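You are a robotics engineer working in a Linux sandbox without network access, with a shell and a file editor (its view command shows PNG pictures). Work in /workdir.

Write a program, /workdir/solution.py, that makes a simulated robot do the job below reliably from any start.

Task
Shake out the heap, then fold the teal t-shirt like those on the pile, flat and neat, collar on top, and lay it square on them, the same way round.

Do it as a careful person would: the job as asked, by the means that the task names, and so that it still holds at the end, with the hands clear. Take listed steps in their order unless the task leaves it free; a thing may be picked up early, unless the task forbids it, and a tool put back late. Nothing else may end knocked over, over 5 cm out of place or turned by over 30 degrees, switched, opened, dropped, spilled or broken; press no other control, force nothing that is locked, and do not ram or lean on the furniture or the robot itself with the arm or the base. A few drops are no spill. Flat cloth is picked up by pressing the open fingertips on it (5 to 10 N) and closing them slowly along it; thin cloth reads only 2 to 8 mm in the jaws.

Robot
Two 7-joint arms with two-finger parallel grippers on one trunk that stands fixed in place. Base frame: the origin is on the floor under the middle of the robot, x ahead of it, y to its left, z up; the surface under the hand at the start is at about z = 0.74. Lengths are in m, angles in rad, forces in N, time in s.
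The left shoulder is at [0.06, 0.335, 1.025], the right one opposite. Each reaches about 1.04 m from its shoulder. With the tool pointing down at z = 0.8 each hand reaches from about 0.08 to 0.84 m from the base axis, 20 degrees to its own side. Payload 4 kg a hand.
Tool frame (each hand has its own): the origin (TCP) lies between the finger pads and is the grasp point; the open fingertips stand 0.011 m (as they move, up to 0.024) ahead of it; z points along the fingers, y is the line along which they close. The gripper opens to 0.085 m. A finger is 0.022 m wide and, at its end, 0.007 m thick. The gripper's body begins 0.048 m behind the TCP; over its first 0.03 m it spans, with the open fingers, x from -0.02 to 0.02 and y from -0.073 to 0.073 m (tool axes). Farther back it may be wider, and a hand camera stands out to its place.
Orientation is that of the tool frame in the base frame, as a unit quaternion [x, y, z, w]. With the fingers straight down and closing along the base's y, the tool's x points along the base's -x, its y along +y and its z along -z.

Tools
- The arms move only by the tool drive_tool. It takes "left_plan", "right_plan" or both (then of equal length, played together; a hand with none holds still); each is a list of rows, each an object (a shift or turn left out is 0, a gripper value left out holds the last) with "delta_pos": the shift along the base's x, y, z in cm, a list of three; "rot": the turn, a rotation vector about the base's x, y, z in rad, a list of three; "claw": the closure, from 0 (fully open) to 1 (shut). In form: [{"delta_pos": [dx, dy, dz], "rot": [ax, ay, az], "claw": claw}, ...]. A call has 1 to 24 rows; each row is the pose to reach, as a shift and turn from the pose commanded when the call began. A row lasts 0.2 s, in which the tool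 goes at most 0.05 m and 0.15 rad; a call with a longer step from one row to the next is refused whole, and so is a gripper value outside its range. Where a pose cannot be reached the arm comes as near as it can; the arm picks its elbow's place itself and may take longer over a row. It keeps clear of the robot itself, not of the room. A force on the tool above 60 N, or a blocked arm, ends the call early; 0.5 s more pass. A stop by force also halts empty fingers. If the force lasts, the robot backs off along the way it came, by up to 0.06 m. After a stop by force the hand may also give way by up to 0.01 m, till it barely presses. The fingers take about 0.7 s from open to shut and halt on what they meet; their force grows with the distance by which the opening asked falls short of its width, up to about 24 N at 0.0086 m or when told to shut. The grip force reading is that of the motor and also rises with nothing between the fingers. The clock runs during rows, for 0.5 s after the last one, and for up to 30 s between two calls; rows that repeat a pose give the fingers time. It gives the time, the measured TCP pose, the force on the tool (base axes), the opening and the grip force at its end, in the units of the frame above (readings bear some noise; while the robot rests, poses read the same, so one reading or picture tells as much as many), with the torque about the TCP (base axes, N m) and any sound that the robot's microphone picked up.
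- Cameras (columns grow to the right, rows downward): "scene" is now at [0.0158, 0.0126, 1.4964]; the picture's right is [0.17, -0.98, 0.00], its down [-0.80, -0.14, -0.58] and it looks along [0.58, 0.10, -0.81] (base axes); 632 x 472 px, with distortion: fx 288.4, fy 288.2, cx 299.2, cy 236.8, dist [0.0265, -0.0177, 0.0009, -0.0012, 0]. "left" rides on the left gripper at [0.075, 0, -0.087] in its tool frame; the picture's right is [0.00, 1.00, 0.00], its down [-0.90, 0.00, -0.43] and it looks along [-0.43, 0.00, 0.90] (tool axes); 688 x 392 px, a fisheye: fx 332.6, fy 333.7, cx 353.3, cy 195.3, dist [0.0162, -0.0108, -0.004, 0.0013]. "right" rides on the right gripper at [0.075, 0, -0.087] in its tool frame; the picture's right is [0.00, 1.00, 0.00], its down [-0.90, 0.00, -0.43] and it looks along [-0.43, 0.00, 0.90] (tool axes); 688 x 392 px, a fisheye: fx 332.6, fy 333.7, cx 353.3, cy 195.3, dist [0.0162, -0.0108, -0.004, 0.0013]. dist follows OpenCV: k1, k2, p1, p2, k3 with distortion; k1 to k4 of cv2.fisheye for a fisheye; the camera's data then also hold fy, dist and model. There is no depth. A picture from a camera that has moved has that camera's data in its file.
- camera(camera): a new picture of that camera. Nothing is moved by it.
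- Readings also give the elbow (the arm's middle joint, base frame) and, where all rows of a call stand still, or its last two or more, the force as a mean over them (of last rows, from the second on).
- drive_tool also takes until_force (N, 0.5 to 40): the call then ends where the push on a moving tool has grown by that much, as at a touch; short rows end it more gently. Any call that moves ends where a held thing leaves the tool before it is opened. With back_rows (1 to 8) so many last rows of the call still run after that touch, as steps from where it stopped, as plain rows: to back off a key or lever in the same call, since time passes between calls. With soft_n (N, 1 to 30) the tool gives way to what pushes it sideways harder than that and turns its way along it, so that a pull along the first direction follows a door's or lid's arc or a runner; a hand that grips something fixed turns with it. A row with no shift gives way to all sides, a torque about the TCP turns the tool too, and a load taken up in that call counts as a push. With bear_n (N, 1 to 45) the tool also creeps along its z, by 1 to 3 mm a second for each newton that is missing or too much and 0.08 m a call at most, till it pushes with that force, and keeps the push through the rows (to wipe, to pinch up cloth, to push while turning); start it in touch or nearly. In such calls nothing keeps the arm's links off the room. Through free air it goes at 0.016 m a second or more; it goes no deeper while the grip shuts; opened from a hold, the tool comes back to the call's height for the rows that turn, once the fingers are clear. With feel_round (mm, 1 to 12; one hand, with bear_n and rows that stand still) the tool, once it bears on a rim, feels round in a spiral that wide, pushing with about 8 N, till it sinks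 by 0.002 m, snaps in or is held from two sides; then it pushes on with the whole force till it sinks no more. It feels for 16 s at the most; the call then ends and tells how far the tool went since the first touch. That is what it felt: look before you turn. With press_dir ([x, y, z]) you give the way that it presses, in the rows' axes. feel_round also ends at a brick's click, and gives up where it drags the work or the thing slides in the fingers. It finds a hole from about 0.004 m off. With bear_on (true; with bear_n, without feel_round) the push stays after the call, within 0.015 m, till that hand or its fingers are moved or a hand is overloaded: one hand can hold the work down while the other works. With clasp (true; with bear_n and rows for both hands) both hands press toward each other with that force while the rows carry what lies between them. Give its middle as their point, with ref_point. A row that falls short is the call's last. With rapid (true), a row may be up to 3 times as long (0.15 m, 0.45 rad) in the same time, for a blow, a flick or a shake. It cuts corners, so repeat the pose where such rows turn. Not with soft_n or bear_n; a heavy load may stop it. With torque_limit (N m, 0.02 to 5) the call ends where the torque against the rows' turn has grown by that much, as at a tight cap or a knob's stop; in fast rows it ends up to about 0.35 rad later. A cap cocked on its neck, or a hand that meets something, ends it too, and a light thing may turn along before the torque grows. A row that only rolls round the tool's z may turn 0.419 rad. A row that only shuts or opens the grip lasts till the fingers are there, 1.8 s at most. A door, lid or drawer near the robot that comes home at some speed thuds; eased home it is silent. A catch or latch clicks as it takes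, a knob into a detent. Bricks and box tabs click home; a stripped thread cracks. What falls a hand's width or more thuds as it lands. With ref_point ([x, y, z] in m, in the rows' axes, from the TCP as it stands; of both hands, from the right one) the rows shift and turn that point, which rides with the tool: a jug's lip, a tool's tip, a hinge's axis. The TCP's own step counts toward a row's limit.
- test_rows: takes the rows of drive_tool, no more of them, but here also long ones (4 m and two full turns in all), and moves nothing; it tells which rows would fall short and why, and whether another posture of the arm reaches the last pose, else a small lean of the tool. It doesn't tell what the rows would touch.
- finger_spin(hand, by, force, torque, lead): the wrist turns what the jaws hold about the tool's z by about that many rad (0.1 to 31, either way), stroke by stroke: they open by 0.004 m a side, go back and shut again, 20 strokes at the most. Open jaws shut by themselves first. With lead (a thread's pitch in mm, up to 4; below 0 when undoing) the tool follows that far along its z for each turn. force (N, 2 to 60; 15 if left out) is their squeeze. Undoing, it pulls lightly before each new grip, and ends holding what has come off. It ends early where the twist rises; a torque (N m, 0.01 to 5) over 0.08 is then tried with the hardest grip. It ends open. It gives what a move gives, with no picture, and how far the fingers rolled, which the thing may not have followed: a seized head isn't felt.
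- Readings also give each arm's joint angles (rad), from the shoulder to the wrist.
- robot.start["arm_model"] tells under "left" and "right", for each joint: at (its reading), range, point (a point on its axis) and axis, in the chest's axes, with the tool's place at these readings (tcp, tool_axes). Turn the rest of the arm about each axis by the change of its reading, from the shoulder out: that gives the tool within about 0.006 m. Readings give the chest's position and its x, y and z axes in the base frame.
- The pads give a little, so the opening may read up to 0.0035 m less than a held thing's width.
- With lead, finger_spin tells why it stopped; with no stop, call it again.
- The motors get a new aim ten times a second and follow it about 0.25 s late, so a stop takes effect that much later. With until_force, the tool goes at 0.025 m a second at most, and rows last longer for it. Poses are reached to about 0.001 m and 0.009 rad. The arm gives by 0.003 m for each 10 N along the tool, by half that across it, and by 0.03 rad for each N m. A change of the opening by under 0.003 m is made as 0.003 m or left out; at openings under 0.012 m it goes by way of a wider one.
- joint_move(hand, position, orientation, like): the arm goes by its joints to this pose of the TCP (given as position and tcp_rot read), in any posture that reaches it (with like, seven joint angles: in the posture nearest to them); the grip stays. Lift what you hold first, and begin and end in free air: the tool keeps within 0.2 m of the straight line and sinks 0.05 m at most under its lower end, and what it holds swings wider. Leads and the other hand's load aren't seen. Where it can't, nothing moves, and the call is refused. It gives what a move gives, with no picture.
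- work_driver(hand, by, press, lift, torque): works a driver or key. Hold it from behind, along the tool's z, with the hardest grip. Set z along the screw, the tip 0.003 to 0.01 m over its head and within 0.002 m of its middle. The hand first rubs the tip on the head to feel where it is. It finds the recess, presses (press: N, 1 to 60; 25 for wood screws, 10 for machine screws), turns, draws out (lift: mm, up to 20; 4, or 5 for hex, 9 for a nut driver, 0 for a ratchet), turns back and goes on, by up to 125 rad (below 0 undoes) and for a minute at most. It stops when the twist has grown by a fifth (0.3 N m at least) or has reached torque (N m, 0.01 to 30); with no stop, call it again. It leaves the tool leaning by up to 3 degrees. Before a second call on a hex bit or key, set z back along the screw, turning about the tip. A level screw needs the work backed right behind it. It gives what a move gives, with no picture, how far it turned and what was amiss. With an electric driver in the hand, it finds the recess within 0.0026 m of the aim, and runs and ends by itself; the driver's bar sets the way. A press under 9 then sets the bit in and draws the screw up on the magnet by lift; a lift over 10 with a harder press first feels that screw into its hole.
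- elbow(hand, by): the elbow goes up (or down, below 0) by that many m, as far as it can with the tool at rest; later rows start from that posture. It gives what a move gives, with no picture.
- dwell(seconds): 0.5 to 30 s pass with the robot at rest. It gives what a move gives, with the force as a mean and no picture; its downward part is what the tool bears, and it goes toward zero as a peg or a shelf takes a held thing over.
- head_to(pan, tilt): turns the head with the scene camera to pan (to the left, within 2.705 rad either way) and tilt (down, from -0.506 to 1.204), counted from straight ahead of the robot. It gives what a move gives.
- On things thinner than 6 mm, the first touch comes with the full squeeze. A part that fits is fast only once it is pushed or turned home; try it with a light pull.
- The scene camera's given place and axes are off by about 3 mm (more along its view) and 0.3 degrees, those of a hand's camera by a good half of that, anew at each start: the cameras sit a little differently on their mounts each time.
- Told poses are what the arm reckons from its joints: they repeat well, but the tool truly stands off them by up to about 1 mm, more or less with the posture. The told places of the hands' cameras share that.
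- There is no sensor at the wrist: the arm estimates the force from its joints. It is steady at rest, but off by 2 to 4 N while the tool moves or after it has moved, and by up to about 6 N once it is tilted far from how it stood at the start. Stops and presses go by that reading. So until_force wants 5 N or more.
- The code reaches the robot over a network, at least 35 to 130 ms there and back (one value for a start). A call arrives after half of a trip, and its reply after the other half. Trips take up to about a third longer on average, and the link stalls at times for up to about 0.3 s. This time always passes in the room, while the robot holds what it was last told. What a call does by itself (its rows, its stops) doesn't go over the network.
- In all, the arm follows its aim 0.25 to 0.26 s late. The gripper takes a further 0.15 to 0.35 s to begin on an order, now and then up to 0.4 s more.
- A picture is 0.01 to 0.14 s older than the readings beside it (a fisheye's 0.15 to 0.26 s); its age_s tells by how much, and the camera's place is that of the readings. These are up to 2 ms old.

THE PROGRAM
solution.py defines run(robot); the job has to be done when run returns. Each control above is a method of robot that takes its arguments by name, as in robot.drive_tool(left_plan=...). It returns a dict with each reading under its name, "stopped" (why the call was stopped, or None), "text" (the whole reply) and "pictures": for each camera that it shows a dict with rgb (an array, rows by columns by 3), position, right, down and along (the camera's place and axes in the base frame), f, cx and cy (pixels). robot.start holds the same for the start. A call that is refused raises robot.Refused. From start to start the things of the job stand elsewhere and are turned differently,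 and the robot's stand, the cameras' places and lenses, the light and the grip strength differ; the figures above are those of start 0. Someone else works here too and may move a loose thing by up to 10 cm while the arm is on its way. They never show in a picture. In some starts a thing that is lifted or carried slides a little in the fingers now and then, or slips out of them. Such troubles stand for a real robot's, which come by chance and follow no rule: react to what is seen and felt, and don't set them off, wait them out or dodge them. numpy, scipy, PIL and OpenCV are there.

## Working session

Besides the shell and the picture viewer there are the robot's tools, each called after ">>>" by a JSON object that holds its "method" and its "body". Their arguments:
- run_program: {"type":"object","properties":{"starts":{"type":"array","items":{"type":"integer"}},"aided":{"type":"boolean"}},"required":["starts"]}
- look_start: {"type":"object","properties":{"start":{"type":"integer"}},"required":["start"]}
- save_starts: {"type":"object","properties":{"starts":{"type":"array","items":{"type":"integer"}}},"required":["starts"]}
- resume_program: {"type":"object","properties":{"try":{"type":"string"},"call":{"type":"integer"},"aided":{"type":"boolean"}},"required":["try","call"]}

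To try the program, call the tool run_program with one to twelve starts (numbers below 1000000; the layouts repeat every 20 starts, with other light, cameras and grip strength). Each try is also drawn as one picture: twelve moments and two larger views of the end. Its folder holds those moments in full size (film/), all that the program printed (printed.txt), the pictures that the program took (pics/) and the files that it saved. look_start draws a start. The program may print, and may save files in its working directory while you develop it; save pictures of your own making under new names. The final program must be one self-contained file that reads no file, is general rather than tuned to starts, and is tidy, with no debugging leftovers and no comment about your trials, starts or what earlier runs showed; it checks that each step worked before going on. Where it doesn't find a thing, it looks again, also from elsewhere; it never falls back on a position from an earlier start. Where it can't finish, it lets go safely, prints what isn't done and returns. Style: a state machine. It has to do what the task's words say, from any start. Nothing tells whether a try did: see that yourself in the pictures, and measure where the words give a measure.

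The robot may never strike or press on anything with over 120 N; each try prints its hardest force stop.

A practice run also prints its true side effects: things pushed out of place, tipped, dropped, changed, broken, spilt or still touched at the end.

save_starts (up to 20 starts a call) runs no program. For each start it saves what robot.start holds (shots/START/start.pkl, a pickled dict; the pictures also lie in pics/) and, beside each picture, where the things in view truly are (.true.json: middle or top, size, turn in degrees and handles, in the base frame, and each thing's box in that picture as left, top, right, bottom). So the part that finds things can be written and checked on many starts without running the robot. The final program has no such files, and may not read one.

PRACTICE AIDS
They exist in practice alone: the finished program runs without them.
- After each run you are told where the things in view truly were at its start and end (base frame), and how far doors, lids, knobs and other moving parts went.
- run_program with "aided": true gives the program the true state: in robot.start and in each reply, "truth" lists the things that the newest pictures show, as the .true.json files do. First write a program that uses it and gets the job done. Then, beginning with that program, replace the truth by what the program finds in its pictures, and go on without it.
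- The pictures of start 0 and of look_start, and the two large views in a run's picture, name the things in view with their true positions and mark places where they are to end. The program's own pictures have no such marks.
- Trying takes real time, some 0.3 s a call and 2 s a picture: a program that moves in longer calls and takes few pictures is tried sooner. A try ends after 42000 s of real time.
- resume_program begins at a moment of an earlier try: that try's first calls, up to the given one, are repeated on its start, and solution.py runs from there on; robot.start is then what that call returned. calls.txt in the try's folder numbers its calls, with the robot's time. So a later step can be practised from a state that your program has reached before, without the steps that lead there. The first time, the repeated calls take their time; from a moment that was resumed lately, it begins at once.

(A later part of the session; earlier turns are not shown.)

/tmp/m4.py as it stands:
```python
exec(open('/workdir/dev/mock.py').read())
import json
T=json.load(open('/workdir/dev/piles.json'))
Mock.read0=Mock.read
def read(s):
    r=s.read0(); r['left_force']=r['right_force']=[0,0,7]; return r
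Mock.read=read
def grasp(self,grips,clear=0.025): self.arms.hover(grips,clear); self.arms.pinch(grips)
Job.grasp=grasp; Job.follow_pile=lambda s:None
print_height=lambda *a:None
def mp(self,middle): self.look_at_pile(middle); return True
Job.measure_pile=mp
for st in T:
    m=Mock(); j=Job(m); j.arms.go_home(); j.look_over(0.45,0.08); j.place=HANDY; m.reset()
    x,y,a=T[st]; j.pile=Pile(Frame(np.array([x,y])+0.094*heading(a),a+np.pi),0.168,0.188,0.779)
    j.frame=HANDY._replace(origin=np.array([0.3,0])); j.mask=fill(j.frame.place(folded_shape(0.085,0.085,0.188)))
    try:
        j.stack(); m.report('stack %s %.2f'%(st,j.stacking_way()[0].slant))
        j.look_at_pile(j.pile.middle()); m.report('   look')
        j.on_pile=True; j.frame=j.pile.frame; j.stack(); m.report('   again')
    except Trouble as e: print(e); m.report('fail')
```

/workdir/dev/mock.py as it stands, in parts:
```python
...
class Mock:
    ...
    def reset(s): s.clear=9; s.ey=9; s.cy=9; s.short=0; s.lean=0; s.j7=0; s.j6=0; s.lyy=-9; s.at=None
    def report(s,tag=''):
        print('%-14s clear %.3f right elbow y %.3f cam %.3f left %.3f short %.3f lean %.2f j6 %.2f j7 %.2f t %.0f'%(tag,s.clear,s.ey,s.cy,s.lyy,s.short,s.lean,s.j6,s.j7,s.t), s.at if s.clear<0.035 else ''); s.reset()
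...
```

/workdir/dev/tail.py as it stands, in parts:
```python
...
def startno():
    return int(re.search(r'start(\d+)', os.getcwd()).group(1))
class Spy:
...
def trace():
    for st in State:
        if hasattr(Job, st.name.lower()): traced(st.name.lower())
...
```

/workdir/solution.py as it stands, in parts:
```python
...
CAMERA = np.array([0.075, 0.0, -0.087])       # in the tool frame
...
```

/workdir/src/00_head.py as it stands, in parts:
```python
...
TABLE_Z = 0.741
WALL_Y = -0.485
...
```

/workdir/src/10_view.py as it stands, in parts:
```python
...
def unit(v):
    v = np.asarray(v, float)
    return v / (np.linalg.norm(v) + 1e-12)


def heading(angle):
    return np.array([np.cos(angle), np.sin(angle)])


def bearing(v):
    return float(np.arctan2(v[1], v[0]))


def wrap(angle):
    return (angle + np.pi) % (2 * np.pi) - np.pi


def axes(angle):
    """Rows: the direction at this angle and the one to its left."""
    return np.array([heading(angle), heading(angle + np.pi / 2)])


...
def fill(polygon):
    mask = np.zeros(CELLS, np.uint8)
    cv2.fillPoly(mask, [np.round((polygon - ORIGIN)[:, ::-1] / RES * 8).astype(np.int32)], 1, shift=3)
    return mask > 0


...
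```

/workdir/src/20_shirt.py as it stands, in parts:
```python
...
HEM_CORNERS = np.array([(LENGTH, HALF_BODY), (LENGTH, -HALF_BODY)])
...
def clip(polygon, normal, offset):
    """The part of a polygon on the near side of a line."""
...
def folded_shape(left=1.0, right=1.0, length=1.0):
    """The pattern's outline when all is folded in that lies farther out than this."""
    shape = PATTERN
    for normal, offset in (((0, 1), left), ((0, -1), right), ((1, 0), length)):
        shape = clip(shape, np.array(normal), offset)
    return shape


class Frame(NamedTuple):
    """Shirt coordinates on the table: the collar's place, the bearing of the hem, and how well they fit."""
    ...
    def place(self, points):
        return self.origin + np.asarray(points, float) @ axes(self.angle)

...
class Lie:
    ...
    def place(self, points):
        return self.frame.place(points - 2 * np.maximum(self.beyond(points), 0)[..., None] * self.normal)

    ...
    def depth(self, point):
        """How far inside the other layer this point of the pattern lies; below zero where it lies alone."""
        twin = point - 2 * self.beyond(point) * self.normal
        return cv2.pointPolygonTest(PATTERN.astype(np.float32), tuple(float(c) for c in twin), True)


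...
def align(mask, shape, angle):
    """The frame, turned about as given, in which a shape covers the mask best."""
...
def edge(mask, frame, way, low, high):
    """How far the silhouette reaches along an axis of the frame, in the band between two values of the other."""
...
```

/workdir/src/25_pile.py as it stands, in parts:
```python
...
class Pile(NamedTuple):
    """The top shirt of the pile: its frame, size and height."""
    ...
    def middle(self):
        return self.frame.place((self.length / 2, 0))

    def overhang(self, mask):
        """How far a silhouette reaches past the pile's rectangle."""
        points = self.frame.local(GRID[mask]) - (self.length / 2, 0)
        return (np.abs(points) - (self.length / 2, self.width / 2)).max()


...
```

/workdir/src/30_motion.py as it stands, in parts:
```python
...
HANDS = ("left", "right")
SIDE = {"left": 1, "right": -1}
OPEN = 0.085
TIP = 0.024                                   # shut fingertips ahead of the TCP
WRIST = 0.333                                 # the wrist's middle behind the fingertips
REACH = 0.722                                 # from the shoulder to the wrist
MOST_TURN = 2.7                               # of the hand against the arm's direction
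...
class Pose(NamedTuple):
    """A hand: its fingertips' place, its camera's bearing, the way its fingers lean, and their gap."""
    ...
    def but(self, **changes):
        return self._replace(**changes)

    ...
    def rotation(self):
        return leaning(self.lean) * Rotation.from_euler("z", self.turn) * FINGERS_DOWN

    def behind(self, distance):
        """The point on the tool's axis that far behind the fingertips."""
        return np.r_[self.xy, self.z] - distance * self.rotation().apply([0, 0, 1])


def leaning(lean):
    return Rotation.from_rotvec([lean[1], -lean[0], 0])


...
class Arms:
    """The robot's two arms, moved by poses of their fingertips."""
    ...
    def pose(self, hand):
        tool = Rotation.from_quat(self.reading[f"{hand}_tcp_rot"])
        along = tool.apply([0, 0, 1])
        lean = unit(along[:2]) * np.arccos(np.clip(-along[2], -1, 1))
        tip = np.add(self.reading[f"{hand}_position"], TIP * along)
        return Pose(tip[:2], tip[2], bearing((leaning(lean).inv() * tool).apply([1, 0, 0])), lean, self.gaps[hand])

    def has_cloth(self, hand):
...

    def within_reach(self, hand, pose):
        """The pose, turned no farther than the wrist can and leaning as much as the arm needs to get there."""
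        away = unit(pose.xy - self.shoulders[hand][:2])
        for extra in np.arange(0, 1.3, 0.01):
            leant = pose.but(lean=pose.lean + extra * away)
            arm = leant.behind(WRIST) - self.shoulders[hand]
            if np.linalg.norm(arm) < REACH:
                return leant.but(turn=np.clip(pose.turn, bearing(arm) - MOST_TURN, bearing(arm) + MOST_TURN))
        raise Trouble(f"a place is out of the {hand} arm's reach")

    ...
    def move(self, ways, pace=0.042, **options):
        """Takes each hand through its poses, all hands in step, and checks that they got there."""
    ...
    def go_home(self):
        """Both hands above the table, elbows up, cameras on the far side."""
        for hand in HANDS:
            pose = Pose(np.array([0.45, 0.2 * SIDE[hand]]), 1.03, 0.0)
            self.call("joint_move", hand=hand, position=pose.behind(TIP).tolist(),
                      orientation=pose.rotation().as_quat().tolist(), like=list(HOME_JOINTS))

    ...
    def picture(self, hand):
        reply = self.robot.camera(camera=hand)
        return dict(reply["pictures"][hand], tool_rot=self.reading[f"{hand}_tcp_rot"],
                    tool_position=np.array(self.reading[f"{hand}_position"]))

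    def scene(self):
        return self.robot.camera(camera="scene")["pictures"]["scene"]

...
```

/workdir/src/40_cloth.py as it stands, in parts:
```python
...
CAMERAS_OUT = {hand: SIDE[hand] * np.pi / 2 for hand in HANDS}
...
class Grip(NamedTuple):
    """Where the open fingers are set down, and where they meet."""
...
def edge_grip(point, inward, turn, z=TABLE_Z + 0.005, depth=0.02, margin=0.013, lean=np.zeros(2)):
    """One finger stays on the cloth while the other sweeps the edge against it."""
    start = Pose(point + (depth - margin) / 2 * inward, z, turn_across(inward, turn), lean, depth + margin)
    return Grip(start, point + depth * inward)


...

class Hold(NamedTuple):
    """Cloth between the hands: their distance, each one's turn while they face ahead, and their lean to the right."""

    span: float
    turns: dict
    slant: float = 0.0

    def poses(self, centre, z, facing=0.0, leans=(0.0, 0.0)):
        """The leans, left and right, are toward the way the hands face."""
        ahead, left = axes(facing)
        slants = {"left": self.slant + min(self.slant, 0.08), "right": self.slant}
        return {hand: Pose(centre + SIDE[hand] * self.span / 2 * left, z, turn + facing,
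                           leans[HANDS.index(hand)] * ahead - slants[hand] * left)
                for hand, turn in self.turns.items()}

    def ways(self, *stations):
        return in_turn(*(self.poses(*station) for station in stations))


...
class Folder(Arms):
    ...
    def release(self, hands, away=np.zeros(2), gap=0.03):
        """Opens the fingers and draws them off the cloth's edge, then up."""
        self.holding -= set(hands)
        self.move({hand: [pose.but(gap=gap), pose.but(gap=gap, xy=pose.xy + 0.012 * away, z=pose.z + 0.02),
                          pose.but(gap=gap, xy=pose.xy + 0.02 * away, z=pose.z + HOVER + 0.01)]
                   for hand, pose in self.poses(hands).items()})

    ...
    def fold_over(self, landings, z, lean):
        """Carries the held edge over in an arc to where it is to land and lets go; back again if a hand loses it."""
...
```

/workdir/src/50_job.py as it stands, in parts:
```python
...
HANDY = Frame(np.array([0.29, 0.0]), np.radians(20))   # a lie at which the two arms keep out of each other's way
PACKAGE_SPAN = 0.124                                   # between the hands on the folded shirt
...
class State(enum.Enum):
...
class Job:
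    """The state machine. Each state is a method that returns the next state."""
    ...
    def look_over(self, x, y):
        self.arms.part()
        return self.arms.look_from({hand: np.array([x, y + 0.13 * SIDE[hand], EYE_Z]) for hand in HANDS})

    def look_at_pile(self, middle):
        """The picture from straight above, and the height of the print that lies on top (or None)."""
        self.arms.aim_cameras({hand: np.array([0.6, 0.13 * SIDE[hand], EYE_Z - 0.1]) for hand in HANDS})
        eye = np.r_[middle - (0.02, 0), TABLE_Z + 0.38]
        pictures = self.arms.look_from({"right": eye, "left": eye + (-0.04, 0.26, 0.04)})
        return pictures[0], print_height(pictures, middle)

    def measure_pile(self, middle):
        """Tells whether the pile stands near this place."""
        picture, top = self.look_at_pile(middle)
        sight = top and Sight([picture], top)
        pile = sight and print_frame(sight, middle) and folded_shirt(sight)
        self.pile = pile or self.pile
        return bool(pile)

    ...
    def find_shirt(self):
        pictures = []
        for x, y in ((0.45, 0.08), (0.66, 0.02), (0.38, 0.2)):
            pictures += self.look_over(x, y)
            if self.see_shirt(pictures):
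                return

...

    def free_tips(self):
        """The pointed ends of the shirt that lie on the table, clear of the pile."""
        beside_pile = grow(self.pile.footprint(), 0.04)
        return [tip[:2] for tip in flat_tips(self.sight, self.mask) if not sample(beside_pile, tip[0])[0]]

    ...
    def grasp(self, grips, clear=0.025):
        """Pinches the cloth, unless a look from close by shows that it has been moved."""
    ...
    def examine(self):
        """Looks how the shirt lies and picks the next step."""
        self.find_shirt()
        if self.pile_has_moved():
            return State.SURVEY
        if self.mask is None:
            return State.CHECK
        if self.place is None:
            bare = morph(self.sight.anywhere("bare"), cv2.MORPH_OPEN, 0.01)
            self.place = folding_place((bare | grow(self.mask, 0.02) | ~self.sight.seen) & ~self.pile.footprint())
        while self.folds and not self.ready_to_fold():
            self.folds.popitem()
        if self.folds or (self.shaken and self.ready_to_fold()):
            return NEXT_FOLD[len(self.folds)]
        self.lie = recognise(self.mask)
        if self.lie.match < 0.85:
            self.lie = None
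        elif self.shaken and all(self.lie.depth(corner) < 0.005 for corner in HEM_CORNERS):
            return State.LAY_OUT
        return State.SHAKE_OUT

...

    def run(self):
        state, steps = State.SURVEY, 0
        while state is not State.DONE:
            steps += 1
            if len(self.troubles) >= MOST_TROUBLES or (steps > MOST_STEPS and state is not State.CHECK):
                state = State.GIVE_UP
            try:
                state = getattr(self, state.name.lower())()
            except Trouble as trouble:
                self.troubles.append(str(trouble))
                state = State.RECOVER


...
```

View /workdir/pics/a.png

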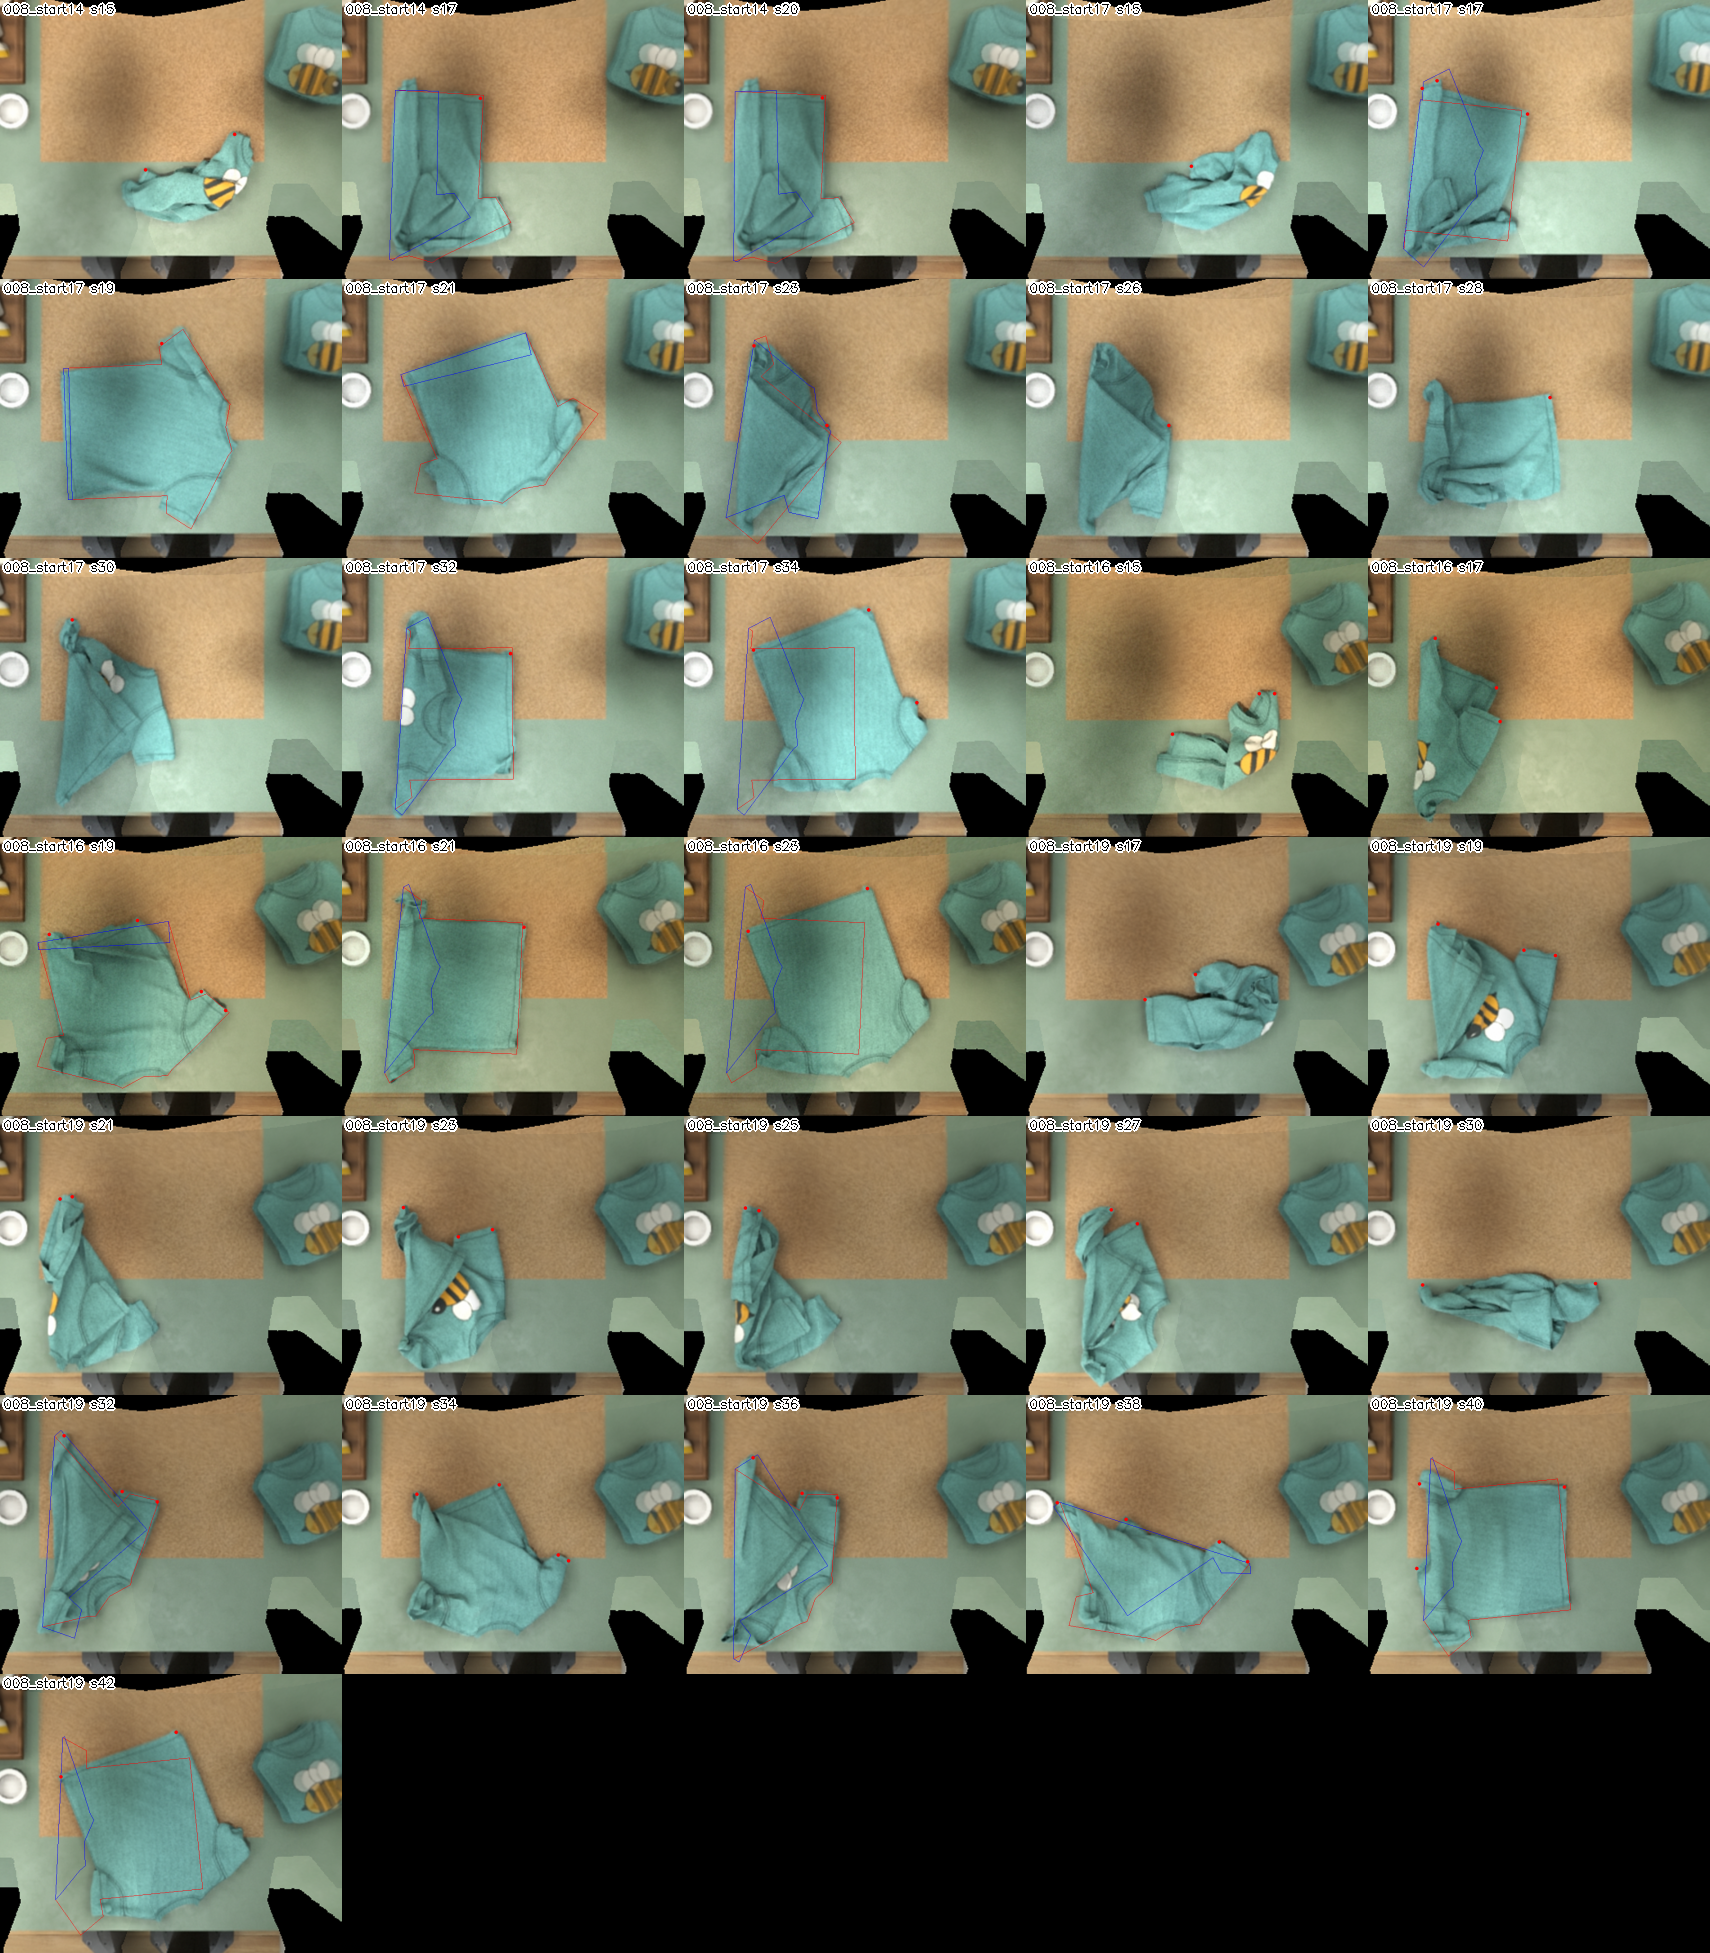

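```bash
cd /workdir; cp -r src src_008; python3 - <<'E'
p='src/30_motion.py'; s=open(p).read()
s=s.replace('''    def behind(self, distance):
''','''    def turned_to(self, tool):
        """The pose with the tool in this rotation."""
        along = tool.apply([0, 0, 1])
        lean = unit(along[:2]) * np.arccos(np.clip(-along[2], -1, 1))
        return self.but(turn=bearing((leaning(lean).inv() * tool).apply([1, 0, 0])), lean=lean)

    def tilted(self, lean):
        return self.turned_to(leaning(lean) * self.rotation())

    def behind(self, distance):
''')
s=s.replace('''        along = tool.apply([0, 0, 1])
        lean = unit(along[:2]) * np.arccos(np.clip(-along[2], -1, 1))
        tip = np.add(self.reading[f"{hand}_position"], TIP * along)
        return Pose(tip[:2], tip[2], bearing((leaning(lean).inv() * tool).apply([1, 0, 0])), lean, self.gaps[hand])
''','''        tip = np.add(self.reading[f"{hand}_position"], tool.apply([0, 0, TIP]))
        return Pose(tip[:2], tip[2], 0.0, gap=self.gaps[hand]).turned_to(tool)
''')
s=s.replace('''        return self.turned_to(leaning(lean) * self.rotation())
''','''        pose = self.turned_to(leaning(lean) * self.rotation())
        return pose.but(turn=self.turn + wrap(pose.turn - self.turn))
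''')
s=s.replace('''    def within_reach(self, hand, pose):
''','''    def reaches(self, hand, pose):
        return np.linalg.norm(pose.behind(WRIST) - self.shoulders[hand]) < REACH

    def within_reach(self, hand, pose):
''')
s=s.replace('''            arm = leant.behind(WRIST) - self.shoulders[hand]
            if np.linalg.norm(arm) < REACH:
                return leant.but(turn=np.clip(pose.turn, bearing(arm) - MOST_TURN, bearing(arm) + MOST_TURN))
''','''            if self.reaches(hand, leant):
                arm = bearing(leant.behind(WRIST) - self.shoulders[hand])
                return leant.but(turn=np.clip(pose.turn, arm - MOST_TURN, arm + MOST_TURN))
''')
open(p,'w').write(s)
p='src/40_cloth.py'; s=open(p).read()
a=s.index('class Hold'); b=s.index('    def ways(')
s=s[:a]+'''class Hold(NamedTuple):
    """Cloth between the hands: their distance, each one's turn while they face ahead, and its roll to the right."""

    span: float
    turns: dict
    rolls: tuple = (0.0, 0.0)

    def poses(self, centre, z, facing=0.0, leans=(0.0, 0.0)):
        """The leans, left and right, are toward the way the hands face."""
        ahead, left = axes(facing)
        return {hand: Pose(centre + SIDE[hand] * self.span / 2 * left, z, self.turns[hand] + facing, -roll * left)
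                .tilted(lean * ahead) for hand, roll, lean in zip(HANDS, self.rolls, leans) if hand in self.turns}

'''+s[b:]
open(p,'w').write(s)
p='src/50_job.py'; s=open(p).read()
s=s.replace('''        elif self.shaken and all(self.lie.depth(corner) < 0.005 for corner in HEM_CORNERS):
''','''        elif self.shaken and self.hem_is_free():
''')
s=s.replace('''    def free_tips(self):
''','''    def hem_is_free(self):
        """Whether both corners of the hem lie alone, and far enough apart for a hand at each."""
        apart = np.linalg.norm(np.subtract(*self.lie.place(HEM_CORNERS)))
        return apart > 0.2 and all(self.lie.depth(corner) < 0.005 for corner in HEM_CORNERS)

    def free_tips(self):
''')
open(p,'w').write(s)
E
cat > dev/x3.py <<'E'
VARIANT = lambda: {1: 'V4', 2: 'V1', 3: 'C'}[startno() // 20]
def side_views(job):
    arms, pile = job.arms, job.pile
    m = pile.middle()
    try:
        arms.move({'left': [Pose(np.array([0.5, 0.15]), 1.0, 0.0, gap=OPEN)]})
        arms.move({'right': [Pose(np.array([0.33, -0.32]), pile.top + 0.18, 0.0, gap=OPEN)]})
        d = unit((0.3, -1))
        p = Pose(m - 0.15 * d, pile.top + 0.04, bearing(d), d * 1.05, OPEN)
        arms.move({'left': [p.but(z=p.z + 0.1, lean=p.lean / 2), p]}); arms.picture('left')
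    except Trouble as e:
        log('side view', e)
def leans_for(arms, hold, centre, z, facing, least, same):
    out = [next((l for l in np.arange(least, 1.3, 0.02) if arms.reaches(h, hold.poses(centre, z, facing, (l, l))[h])), 1.3) for h in HANDS]
    return (max(out),) * 2 if same else tuple(out)
def rolled_hold(self, facing, points, z, most):
    room = min(p[1] for p in points) - PACKAGE_SPAN / 2 * np.cos(facing) - WALL_Y
    right = float(np.clip((0.135 - room) / 0.11, 0, 0.45))
    for left in np.arange(right + min(right, 0.08), 0.56, 0.02):
        hold = Hold(PACKAGE_SPAN, CAMERAS_OUT, (left, right))
        if all(leans_for(self.arms, hold, p, z, facing, 0, True)[0] <= most for p in points): break
    log('rolls', hold.rolls); return hold
def package_grips(hold, edge_point, inward, facing, depth, margin, lean):
    grips = {}
    for hand, pose in hold.poses(edge_point, TABLE_Z + 0.02, facing, (lean, lean)).items():
        grips[hand] = Grip(pose.but(xy=pose.xy + (depth - margin) / 2 * inward, gap=depth + margin), pose.xy + depth * inward)
    return grips
def fold_hem(self):
    frame, length = self.frame, self.pile.length + 0.004
    hem = edge(self.mask, frame, (1, 0), -0.07, 0.07)
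    if VARIANT() != 'C':
        grips = {hand: edge_grip(frame.place((hem, SIDE[hand] * PACKAGE_SPAN / 2)), -heading(frame.angle), CAMERAS_OUT[hand], z=TABLE_Z + 0.008) for hand in HANDS}
        self.grasp(grips); self.folds['length'] = length
        self.arms.fold_over({hand: frame.place((0.034, SIDE[hand] * PACKAGE_SPAN / 2)) for hand in HANDS}, TABLE_Z + 0.022, lean=0.0)
        return State.EXAMINE
    tops = {hand: -edge(self.mask, frame, (-1, 0), *sorted((0.052 * SIDE[hand], 0.068 * SIDE[hand]))) for hand in HANDS}; log('tops', tops, hem)
    grips = {hand: edge_grip(frame.place((tops[hand], SIDE[hand] * PACKAGE_SPAN / 2)), heading(frame.angle), CAMERAS_OUT[hand], z=TABLE_Z + 0.008, depth=0.025) for hand in HANDS}
    self.grasp(grips); self.folds['length'] = length
    self.arms.fold_over({hand: frame.place((hem - 0.025, SIDE[hand] * PACKAGE_SPAN / 2)) for hand in HANDS}, TABLE_Z + 0.022, lean=0.2)
    self.find_shirt(); self.frame = align(self.mask, folded_shape(**self.folds), frame.angle + np.pi)
    return State.STACK
def stack(self):
    if not self.measure_pile(self.pile.middle()): return State.SURVEY
    arms, pile, frame, top, v = self.arms, self.pile, self.frame, self.pile.top, VARIANT()
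    facing, here, down = wrap(pile.frame.angle - np.pi), wrap(2 * frame.angle) / 2, heading(frame.angle)
    way, high = heading(facing), top + 0.225
    if v == 'V4':
        start, end = pile.frame.place([(-0.015, 0), (pile.length - 0.014, 0)])
        hold = rolled_hold(self, facing, (start, end), top + 0.16, 0.6)
        self.grasp(package_grips(hold, frame.place((edge(self.mask, frame, (1, 0), -0.05, 0.05), 0)), -down, here, 0.025, 0.013, -0.1))
        arms.move(hold.ways((frame.place((0.14, 0)), TABLE_Z + 0.1, here), (frame.place((0.1, 0)), high, here)))
        arms.scene()
        L = lambda c, z, least=0: (c, z, facing, leans_for(arms, hold, c, z, facing, least, True))
        arms.move(hold.ways(L(pile.middle(), high), L(start, high))); arms.scene()
        arms.move(hold.ways(L(start, top + 0.16)))
        st = [L(start - 0.05 * way, top + 0.135, 0.2), L(end + 0.06 * way, top + 0.048, 0.3), L(end, top + 0.02, 0.3)]; log('leans', [s[3] for s in st])
        arms.move(hold.ways(*st)); arms.scene()
        arms.release(HANDS, -way)
    else:
        start, end = pile.frame.place([(pile.length + 0.005, 0), (0.03, 0)])
        hold = rolled_hold(self, facing, (start, end + 0.035 * way), top + 0.05, 0.2)
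        rim = -max(edge(self.mask, frame, (-1, 0), *sorted((0.05 * s, 0.075 * s))) for s in (1, -1)); log('rim', rim)
        point = min(rim, 0.012)
        self.grasp(package_grips(hold, frame.place((point, 0)), down, here, 0.042 - point if v == 'V1' else 0.038 - point, 0.016, 0.15 if v == 'V1' else -0.15))
        arms.move(hold.ways((frame.place((0.07, 0)), TABLE_Z + 0.1, here), (frame.place((0.15, 0)), high, here)))
        arms.scene()
        L = lambda c, z, least=0: (c, z, facing, leans_for(arms, hold, c, z, facing, least, False))
        arms.move(hold.ways(L(start, high))); arms.scene()
        arms.move(hold.ways(L(start, top + 0.15)))
        st = [L(start + 0.05 * way, top + 0.125, -0.1), L(end - 0.05 * way, top + 0.06, -0.2), L(end, top + 0.035, -0.2)]; log('leans', [s[3] for s in st])
        arms.move(hold.ways(*st)); arms.scene()
        arms.holding = set()
        ways = hold.ways(L(end, top + 0.035, -0.2), L(end, top + 0.035, -0.2), L(end + 0.025 * way, top + 0.04, -0.2), L(end + 0.035 * way, top + 0.08, -0.2))
        arms.move({h: [p.but(gap=0.035) for p in w] for h, w in ways.items()})
    return State.CHECK
Job.fold_hem, Job.stack = fold_hem, stack
def run(robot):
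    trace(); log('variant', VARIANT())
    job = Job(Spy(robot)); state = State.SURVEY
    try:
        for _ in range(16):
            last, state = state, getattr(job, state.name.lower())()
            if last is State.CHECK: break
        log('overhang', job.pile.overhang(job.mask))
        side_views(job)
    except Exception:
        log(traceback.format_exc())
E
cat > /tmp/m8.py <<'E'
exec(open('/tmp/m4.py').read().split('for st in T:')[0])
log=lambda *a:print('      ',*a)
exec(open('/workdir/dev/x3.py').read().split('def run(')[0])
Arms.scene=lambda s:None
T['7']=[0.737,-0.321,np.radians(14)]
for v in sys.argv[1:]:
  VARIANT=lambda:v
  for st in ('1','14','7','16','17','5'):
    m=Mock(); j=Job(m); j.arms.go_home(); j.look_over(0.45,0.08); j.place=HANDY; m.reset()
    x,y,a=T[st]; j.pile=Pile(Frame(np.array([x,y])+0.094*heading(a),a+np.pi),0.168,0.188,0.779)
    j.frame=HANDY._replace(origin=np.array([0.3,0]))
    if v=='C': j.frame=Frame(j.frame.place((0.378,0)),j.frame.angle+np.pi)
    j.mask=fill(j.frame.place(folded_shape(0.085,0.085,0.188)))
    try:
        j.stack(); m.report('%s %s'%(v,st))
        j.look_at_pile(j.pile.middle()); side_views(j); m.report('   look')
    except Trouble as e: print(e); m.report('fail')
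E
(python3 /tmp/m8.py V4 > /tmp/o1 2>&1 &); python3 /tmp/m8.py V1 C; cat /tmp/o1
```

```text
       rolls (np.float64(0.5491697761484609), 0.2091697761484606)
       rim 0.007342305642419333
a hand didn't get to its place (it fell short)
fail           clear 0.005 right elbow y -0.336 cam -0.361 left 0.342 short 0.113 lean 0.72 j6 1.19 j7 2.33 t 25 ((2, 2), array([0.36, 0.02, 0.86]), array([ 0.33, -0.05,  0.82]))
       rolls (np.float64(0.5465539697997053), 0.34655396979970515)
       rim 0.007342305642419333
a hand didn't get to its place (it fell short)
fail           clear -0.013 right elbow y -0.333 cam -0.356 left 0.342 short 0.112 lean 0.72 j6 1.12 j7 2.50 t 25 ((2, 2), array([0.36, 0.02, 0.86]), array([ 0.33, -0.05,  0.82]))
       rolls (np.float64(0.55), 0.45)
       rim 0.007342305642419333
a hand didn't get to its place (it fell short)
fail           clear -0.026 right elbow y -0.345 cam -0.381 left 0.342 short 0.114 lean 0.72 j6 1.23 j7 2.51 t 25 ((2, 2), array([0.36, 0.02, 0.86]), array([ 0.33, -0.04,  0.82]))
       rolls (np.float64(0.3812103823602397), 0.30121038236023967)
       rim 0.007342305642419333
a hand didn't get to its place (it fell short)
fail           clear 0.008 right elbow y -0.327 cam -0.339 left 0.342 short 0.038 lean 0.46 j6 1.11 j7 2.55 t 25 ((2, 2), array([0.31, 0.05, 0.79]), array([ 0.33, -0.05,  0.78]))
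       rolls (np.float64(0.55), 0.45)
       rim 0.007342305642419333
a hand didn't get to its place (it fell short)
fail           clear -0.027 right elbow y -0.344 cam -0.385 left 0.342 short 0.115 lean 0.73 j6 1.17 j7 2.55 t 25 ((2, 2), array([0.36, 0.02, 0.86]), array([ 0.33, -0.04,  0.82]))
       rolls (np.float64(0.24), 0.0)
       rim 0.007342305642419333
       leans [(np.float64(-0.1), np.float64(-0.1)), (np.float64(-0.04000000000000009), np.float64(-0.2)), (np.float64(0.07999999999999985), np.float64(-0.2))]
V1 5           clear 0.054 right elbow y -0.318 cam -0.422 left 0.342 short 0.000 lean 0.45 j6 1.66 j7 2.71 t 37 
   look        clear 0.066 right elbow y -0.335 cam -0.382 left 0.429 short 0.000 lean 1.05 j6 1.53 j7 2.33 t 50 
       rolls (np.float64(0.5491697761484609), 0.2091697761484606)
       rim 0.006349114010299096
       leans [(np.float64(0.12000000000000002), np.float64(-0.1)), (np.float64(0.29999999999999977), np.float64(-0.04000000000000009)), (np.float64(0.4599999999999997), np.float64(0.09999999999999981))]
C 1            clear 0.063 right elbow y -0.336 cam -0.447 left 0.384 short 0.000 lean 0.80 j6 1.67 j7 2.29 t 38 
   look        clear 0.075 right elbow y -0.335 cam -0.417 left 0.374 short 0.000 lean 1.05 j6 1.33 j7 1.90 t 51 
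       rolls (np.float64(0.5465539697997053), 0.34655396979970515)
       rim 0.006349114010299096
       leans [(np.float64(0.24000000000000007), np.float64(-0.1)), (np.float64(0.41999999999999965), np.float64(-0.16000000000000003)), (np.float64(0.6199999999999997), np.float64(-1.1102230246251565e-16))]
C 14           clear 0.039 right elbow y -0.333 cam -0.441 left 0.379 short 0.000 lean 0.92 j6 1.77 j7 1.96 t 38 
   look        clear 0.069 right elbow y -0.336 cam -0.427 left 0.388 short 0.000 lean 1.05 j6 1.45 j7 1.80 t 51 
       rolls (np.float64(0.55), 0.45)
       rim 0.006349114010299096
       leans [(np.float64(0.12000000000000002), np.float64(-0.1)), (np.float64(0.25999999999999973), np.float64(-0.10000000000000006)), (np.float64(0.41999999999999965), np.float64(0.05999999999999989))]
C 7            clear 0.027 right elbow y -0.345 cam -0.447 left 0.386 short 0.000 lean 0.78 j6 1.81 j7 2.50 t 38 ((2, 2), array([ 0.62, -0.27,  0.95]), array([ 0.65, -0.39,  0.95]))
   look        clear 0.042 right elbow y -0.335 cam -0.395 left 0.357 short 0.000 lean 1.05 j6 1.33 j7 2.17 t 52 
       rolls (np.float64(0.3812103823602397), 0.30121038236023967)
       rim 0.006349114010299096
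       leans [(np.float64(-0.1), np.float64(-0.1)), (np.float64(-0.2), np.float64(-0.2)), (np.float64(-0.2), np.float64(-0.2))]
C 16           clear 0.026 right elbow y -0.327 cam -0.452 left 0.342 short 0.000 lean 0.45 j6 1.72 j7 2.66 t 38 ((2, 1), array([ 0.69, -0.17,  0.88]), array([ 0.76, -0.27,  0.88]))
   look        clear 0.034 right elbow y -0.336 cam -0.380 left 0.405 short 0.000 lean 1.05 j6 1.47 j7 2.50 t 51 ((2, 1), array([ 0.68, -0.15,  0.89]), array([ 0.75, -0.27,  0.89]))
       rolls (np.float64(0.55), 0.45)
       rim 0.006349114010299096
       leans [(np.float64(0.18000000000000002), np.float64(-0.1)), (np.float64(0.3599999999999997), np.float64(-0.16000000000000003)), (np.float64(0.5399999999999996), np.float64(-1.1102230246251565e-16))]
C 17           clear 0.026 right elbow y -0.344 cam -0.436 left 0.384 short 0.000 lean 0.86 j6 1.81 j7 2.05 t 38 ((2, 2), array([ 0.53, -0.01,  1.02]), array([ 0.55, -0.13,  1.03]))
   look        clear 0.052 right elbow y -0.336 cam -0.419 left 0.360 short 0.000 lean 1.05 j6 1.36 j7 1.66 t 51 
       rolls (np.float64(0.24), 0.0)
       rim 0.006349114010299096
       leans [(np.float64(-0.1), np.float64(-0.1)), (np.float64(-0.04000000000000009), np.float64(-0.2)), (np.float64(0.07999999999999985), np.float64(-0.2))]
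C 5            clear 0.054 right elbow y -0.318 cam -0.422 left 0.342 short 0.000 lean 0.45 j6 1.66 j7 2.47 t 37 
   look        clear 0.066 right elbow y -0.336 cam -0.382 left 0.443 short 0.000 lean 1.05 j6 1.54 j7 2.15 t 49 
       rolls (np.float64(0.5511148597658662), 0.19111485976586587)
       leans [(np.float64(0.49999999999999983), np.float64(0.49999999999999983)), (np.float64(0.3), np.float64(0.3)), (np.float64(0.3), np.float64(0.3))]
V4 1           clear 0.064 right elbow y -0.336 cam -0.454 left 0.397 short 0.000 lean 0.92 j6 1.43 j7 2.17 t 40 
   look        clear 0.073 right elbow y -0.335 cam -0.440 left 0.377 short 0.000 lean 1.05 j6 1.34 j7 2.09 t 53 
       rolls (np.float64(0.5576467101020386), 0.37764671010203843)
       leans [(np.float64(0.6399999999999998), np.float64(0.6399999999999998)), (np.float64(0.3), np.float64(0.3)), (np.float64(0.3), np.float64(0.3))]
V4 14          clear 0.028 right elbow y -0.333 cam -0.404 left 0.398 short 0.000 lean 1.03 j6 1.53 j7 2.59 t 40 ((2, 2), array([ 0.54, -0.06,  1.02]), array([ 0.54, -0.18,  1.03]))
   look        clear 0.047 right elbow y -0.342 cam -0.380 left 0.389 short 0.000 lean 1.05 j6 1.33 j7 2.25 t 53 
       rolls (np.float64(0.55), 0.45)
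       leans [(np.float64(0.47999999999999987), np.float64(0.47999999999999987)), (np.float64(0.3), np.float64(0.3)), (np.float64(0.3), np.float64(0.3))]
V4 7           clear 0.026 right elbow y -0.345 cam -0.458 left 0.397 short 0.000 lean 0.92 j6 1.56 j7 2.50 t 40 ((2, 2), array([ 0.54, -0.07,  1.02]), array([ 0.58, -0.19,  1.02]))
   look        clear 0.036 right elbow y -0.340 cam -0.444 left 0.361 short 0.000 lean 1.05 j6 1.34 j7 2.40 t 54 
       rolls (np.float64(0.29224926033032117), 0.21224926033032115)
       leans [(np.float64(0.2), np.float64(0.2)), (np.float64(0.3), np.float64(0.3)), (np.float64(0.3), np.float64(0.3))]
V4 16          clear 0.027 right elbow y -0.373 cam -0.485 left 0.342 short 0.000 lean 0.64 j6 1.44 j7 2.79 t 38 ((1, 1), array([ 0.6 , -0.22,  1.02]), array([ 0.66, -0.33,  1.03]))
   look        clear 0.042 right elbow y -0.354 cam -0.465 left 0.404 short 0.000 lean 1.05 j6 1.33 j7 2.63 t 50 
       rolls (np.float64(0.55), 0.45)
       leans [(np.float64(0.5599999999999998), np.float64(0.5599999999999998)), (np.float64(0.3), np.float64(0.3)), (np.float64(0.3), np.float64(0.3))]
V4 17          clear 0.021 right elbow y -0.344 cam -0.424 left 0.397 short 0.000 lean 0.97 j6 1.57 j7 2.31 t 40 ((2, 2), array([ 0.53, -0.07,  1.02]), array([ 0.54, -0.19,  1.02]))
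   look        clear 0.037 right elbow y -0.346 cam -0.390 left 0.361 short 0.000 lean 1.05 j6 1.33 j7 2.04 t 53 
       rolls (np.float64(0.02), 0.0)
       leans [(np.float64(0.4399999999999999), np.float64(0.4399999999999999)), (np.float64(0.3), np.float64(0.3)), (np.float64(0.3), np.float64(0.3))]
V4 5           clear 0.028 right elbow y -0.332 cam -0.427 left 0.342 short 0.000 lean 0.70 j6 1.45 j7 2.69 t 38 ((1, 1), array([ 0.65, -0.17,  0.94]), array([ 0.66, -0.3 ,  0.94]))
   look        clear 0.039 right elbow y -0.336 cam -0.415 left 0.441 short 0.000 lean 1.05 j6 1.33 j7 2.56 t 49 
```

```bash
cd /workdir; python3 - <<'E'
p='dev/x3.py'; s=open(p).read()
a=s.index('def rolled_hold'); b=s.index('def package_grips')
s=s[:a]+'''def rolled_hold(self, facing, points, z, most, least, same):
    def fits(hold):
        for p in points:
            leans = leans_for(self.arms, hold, p, z, facing, least, same)
            right = hold.poses(p, z, facing, leans)['right']
            if min((right.behind(TIP) + right.rotation().apply(CAMERA))[1] - 0.055, right.behind(WRIST)[1] - 0.07) < WALL_Y: return 'wall'
            if leans[0] > most: return 'reach'
    left = right = 0.0
    while True:
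        hold = Hold(PACKAGE_SPAN, CAMERAS_OUT, (left, right)); why = fits(hold)
        if why == 'wall' and right < 0.45: right += 0.02; left = max(left, right + min(right, 0.1))
        elif why and left < 0.54: left += 0.02
        else: break
    log('rolls', hold.rolls, why); return hold
'''+s[b:]
s=s.replace("rolled_hold(self, facing, (start, end), top + 0.16, 0.6)","rolled_hold(self, facing, (end, start), top + 0.16, 0.6, 0.3, True)")
s=s.replace("rolled_hold(self, facing, (start, end + 0.035 * way), top + 0.05, 0.2)","rolled_hold(self, facing, (start, end + 0.035 * way), top + 0.05, 0.2, -0.2, False)")
open(p,'w').write(s)
E
(python3 /tmp/m8.py V4 > /tmp/o1 2>&1 &); python3 /tmp/m8.py C | grep -v -E 'look|rim' | sed 's/np.float64//g' | cut -c1-150; sleep 3; cat /tmp/o1| grep -v -E 'look|rim' | sed 's/np.float64//g' | cut -c1-150;  cat src/*.py dev/tail.py dev/x3.py > solution.py
```

```text
       rolls (0.5400000000000003, 0.14) reach
       leans [((0.14000000000000004), (-0.1)), ((0.29999999999999977), (-0.0200000000000001)), ((0.4799999999999997), (0.11999999999999983))]
C 1            clear 0.071 right elbow y -0.336 cam -0.456 left 0.380 short 0.000 lean 0.80 j6 1.63 j7 2.29 t 38 
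       rolls (0.5400000000000001, 0.23999999999999996) reach
       leans [((0.24000000000000007), (-0.1)), ((0.41999999999999965), (-0.2)), ((0.6199999999999997), (-0.04000000000000009))]
C 14           clear 0.053 right elbow y -0.333 cam -0.458 left 0.377 short 0.000 lean 0.92 j6 1.78 j7 1.91 t 38 
       rolls (0.5400000000000001, 0.36000000000000004) reach
       leans [((0.12000000000000002), (-0.1)), ((0.27999999999999975), (-0.08000000000000007)), ((0.43999999999999967), (0.05999999999999989))]
C 7            clear 0.041 right elbow y -0.345 cam -0.460 left 0.382 short 0.000 lean 0.77 j6 1.76 j7 2.50 t 38 
       rolls (0.27999999999999997, 0.06) None
       leans [((-0.1), (-0.1)), ((-0.08000000000000007), (-0.2)), ((0.03999999999999987), (-0.16000000000000003))]
C 16           clear 0.005 right elbow y -0.366 cam -0.482 left 0.342 short 0.000 lean 0.65 j6 1.60 j7 2.72 t 39 ((1, 0), array([ 0.51, -0.28,  1.02])
       rolls (0.5400000000000001, 0.36000000000000004) reach
       leans [((0.18000000000000002), (-0.1)), ((0.3599999999999997), (-0.16000000000000003)), ((0.5399999999999996), (-1.1102230246251565e-16))]
C 17           clear 0.039 right elbow y -0.344 cam -0.450 left 0.380 short 0.000 lean 0.86 j6 1.76 j7 2.05 t 38 
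       rolls (0.23999999999999996, 0.0) None
       leans [((-0.1), (-0.1)), ((-0.04000000000000009), (-0.2)), ((0.07999999999999985), (-0.2))]
C 5            clear 0.054 right elbow y -0.318 cam -0.422 left 0.342 short 0.000 lean 0.45 j6 1.66 j7 2.47 t 37 
       rolls (0.5400000000000003, 0.18) reach
       leans [((0.5199999999999998), (0.5199999999999998)), ((0.3), (0.3)), ((0.3), (0.3))]
V4 1           clear 0.064 right elbow y -0.336 cam -0.455 left 0.395 short 0.000 lean 0.93 j6 1.42 j7 2.19 t 40 
       rolls (0.5400000000000001, 0.04) reach
       leans [((0.6399999999999998), (0.6399999999999998)), ((0.3), (0.3)), ((0.3), (0.3))]
V4 14          clear 0.071 right elbow y -0.333 cam -0.453 left 0.395 short 0.000 lean 1.02 j6 1.35 j7 2.12 t 40 
       rolls (0.5400000000000001, 0.4400000000000001) reach
       leans [((0.49999999999999983), (0.49999999999999983)), ((0.3), (0.3)), ((0.3), (0.3))]
V4 7           clear 0.027 right elbow y -0.345 cam -0.459 left 0.395 short 0.000 lean 0.92 j6 1.56 j7 2.51 t 40 ((2, 2), array([ 0.54, -0.07,  1.02])
       rolls (0.38, 0.27999999999999997) None
       leans [((0.2), (0.2)), ((0.3), (0.3)), ((0.3), (0.3))]
V4 16          clear 0.034 right elbow y -0.354 cam -0.477 left 0.342 short 0.000 lean 0.50 j6 1.48 j7 2.77 t 38 ((2, 2), array([ 0.49, -0.06,  1.03])
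       rolls (0.5400000000000001, 0.3) reach
       leans [((0.5599999999999998), (0.5599999999999998)), ((0.3), (0.3)), ((0.3), (0.3))]
V4 17          clear 0.043 right elbow y -0.344 cam -0.447 left 0.395 short 0.000 lean 0.96 j6 1.48 j7 2.08 t 40 
       rolls (0.04, 0.0) None
       leans [((0.3999999999999999), (0.3999999999999999)), ((0.3), (0.3)), ((0.3), (0.3))]
V4 5           clear 0.032 right elbow y -0.332 cam -0.427 left 0.342 short 0.000 lean 0.68 j6 1.48 j7 2.68 t 38 ((2, 2), array([ 0.47, -0.03,  1.03])
```

```bash
cd /workdir; python3 - <<'E'
p='dev/x3.py'; s=open(p).read()
s=s.replace("left = right = 0.0","left, right = 0.54, 0.0")
s=s.replace("        for p in points:\n            leans","        for p, z in itertools.product(points, (z0, self.pile.top + 0.225)):\n            leans").replace("def rolled_hold(self, facing, points, z, most","def rolled_hold(self, facing, points, z0, most")
s=s.replace("            if leans[0] > most: return 'reach'\n","")
open(p,'w').write(s)
E
(python3 /tmp/m8.py V4 > /tmp/o1 2>&1 &); python3 /tmp/m8.py C | grep -v -E 'look|rim|leans' | sed 's/np.float64//g' | cut -c1-170; sleep 3; cat /tmp/o1| grep -v -E 'look|rim|leans' | sed 's/np.float64//g' | cut -c1-170;  cat src/*.py dev/tail.py dev/x3.py > solution.py
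```

```text
       rolls (0.54, 0.14) None
C 1            clear 0.071 right elbow y -0.336 cam -0.456 left 0.380 short 0.000 lean 0.80 j6 1.63 j7 2.29 t 38 
       rolls (0.54, 0.23999999999999996) None
C 14           clear 0.053 right elbow y -0.333 cam -0.458 left 0.377 short 0.000 lean 0.92 j6 1.78 j7 1.91 t 38 
       rolls (0.54, 0.36000000000000004) None
C 7            clear 0.041 right elbow y -0.345 cam -0.460 left 0.382 short 0.000 lean 0.77 j6 1.76 j7 2.50 t 38 
       rolls (0.54, 0.06) None
C 16           clear 0.080 right elbow y -0.366 cam -0.482 left 0.374 short 0.000 lean 0.57 j6 1.60 j7 2.64 t 38 
       rolls (0.54, 0.36000000000000004) None
C 17           clear 0.039 right elbow y -0.344 cam -0.450 left 0.380 short 0.000 lean 0.86 j6 1.76 j7 2.05 t 38 
       rolls (0.54, 0.0) None
C 5            clear 0.085 right elbow y -0.318 cam -0.422 left 0.369 short 0.000 lean 0.57 j6 1.66 j7 2.28 t 37 
       rolls (0.54, 0.18) None
V4 1           clear 0.064 right elbow y -0.336 cam -0.455 left 0.395 short 0.000 lean 0.93 j6 1.42 j7 2.19 t 40 
       rolls (0.54, 0.04) None
V4 14          clear 0.071 right elbow y -0.333 cam -0.453 left 0.395 short 0.000 lean 1.02 j6 1.35 j7 2.12 t 40 
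       rolls (0.5400000000000001, 0.4400000000000001) None
V4 7           clear 0.027 right elbow y -0.345 cam -0.459 left 0.395 short 0.000 lean 0.92 j6 1.56 j7 2.51 t 40 ((2, 2), array([ 0.54, -0.07,  1.02]), array([ 0.58, -0.1
       rolls (0.54, 0.27999999999999997) None
V4 16          clear 0.052 right elbow y -0.354 cam -0.477 left 0.395 short 0.000 lean 0.61 j6 1.54 j7 2.84 t 40 
       rolls (0.54, 0.3) None
V4 17          clear 0.043 right elbow y -0.344 cam -0.447 left 0.395 short 0.000 lean 0.96 j6 1.48 j7 2.08 t 40 
       rolls (0.54, 0.0) None
V4 5           clear 0.085 right elbow y -0.332 cam -0.427 left 0.395 short 0.000 lean 0.61 j6 1.49 j7 2.25 t 39 
```

```bash
cd /workdir; sed -i 's/apply(CAMERA))\[1\] - 0.055/apply(CAMERA))[1] - 0.062/' dev/x3.py; cat src/*.py dev/tail.py dev/x3.py > solution.py
```

```text
(no output)
```

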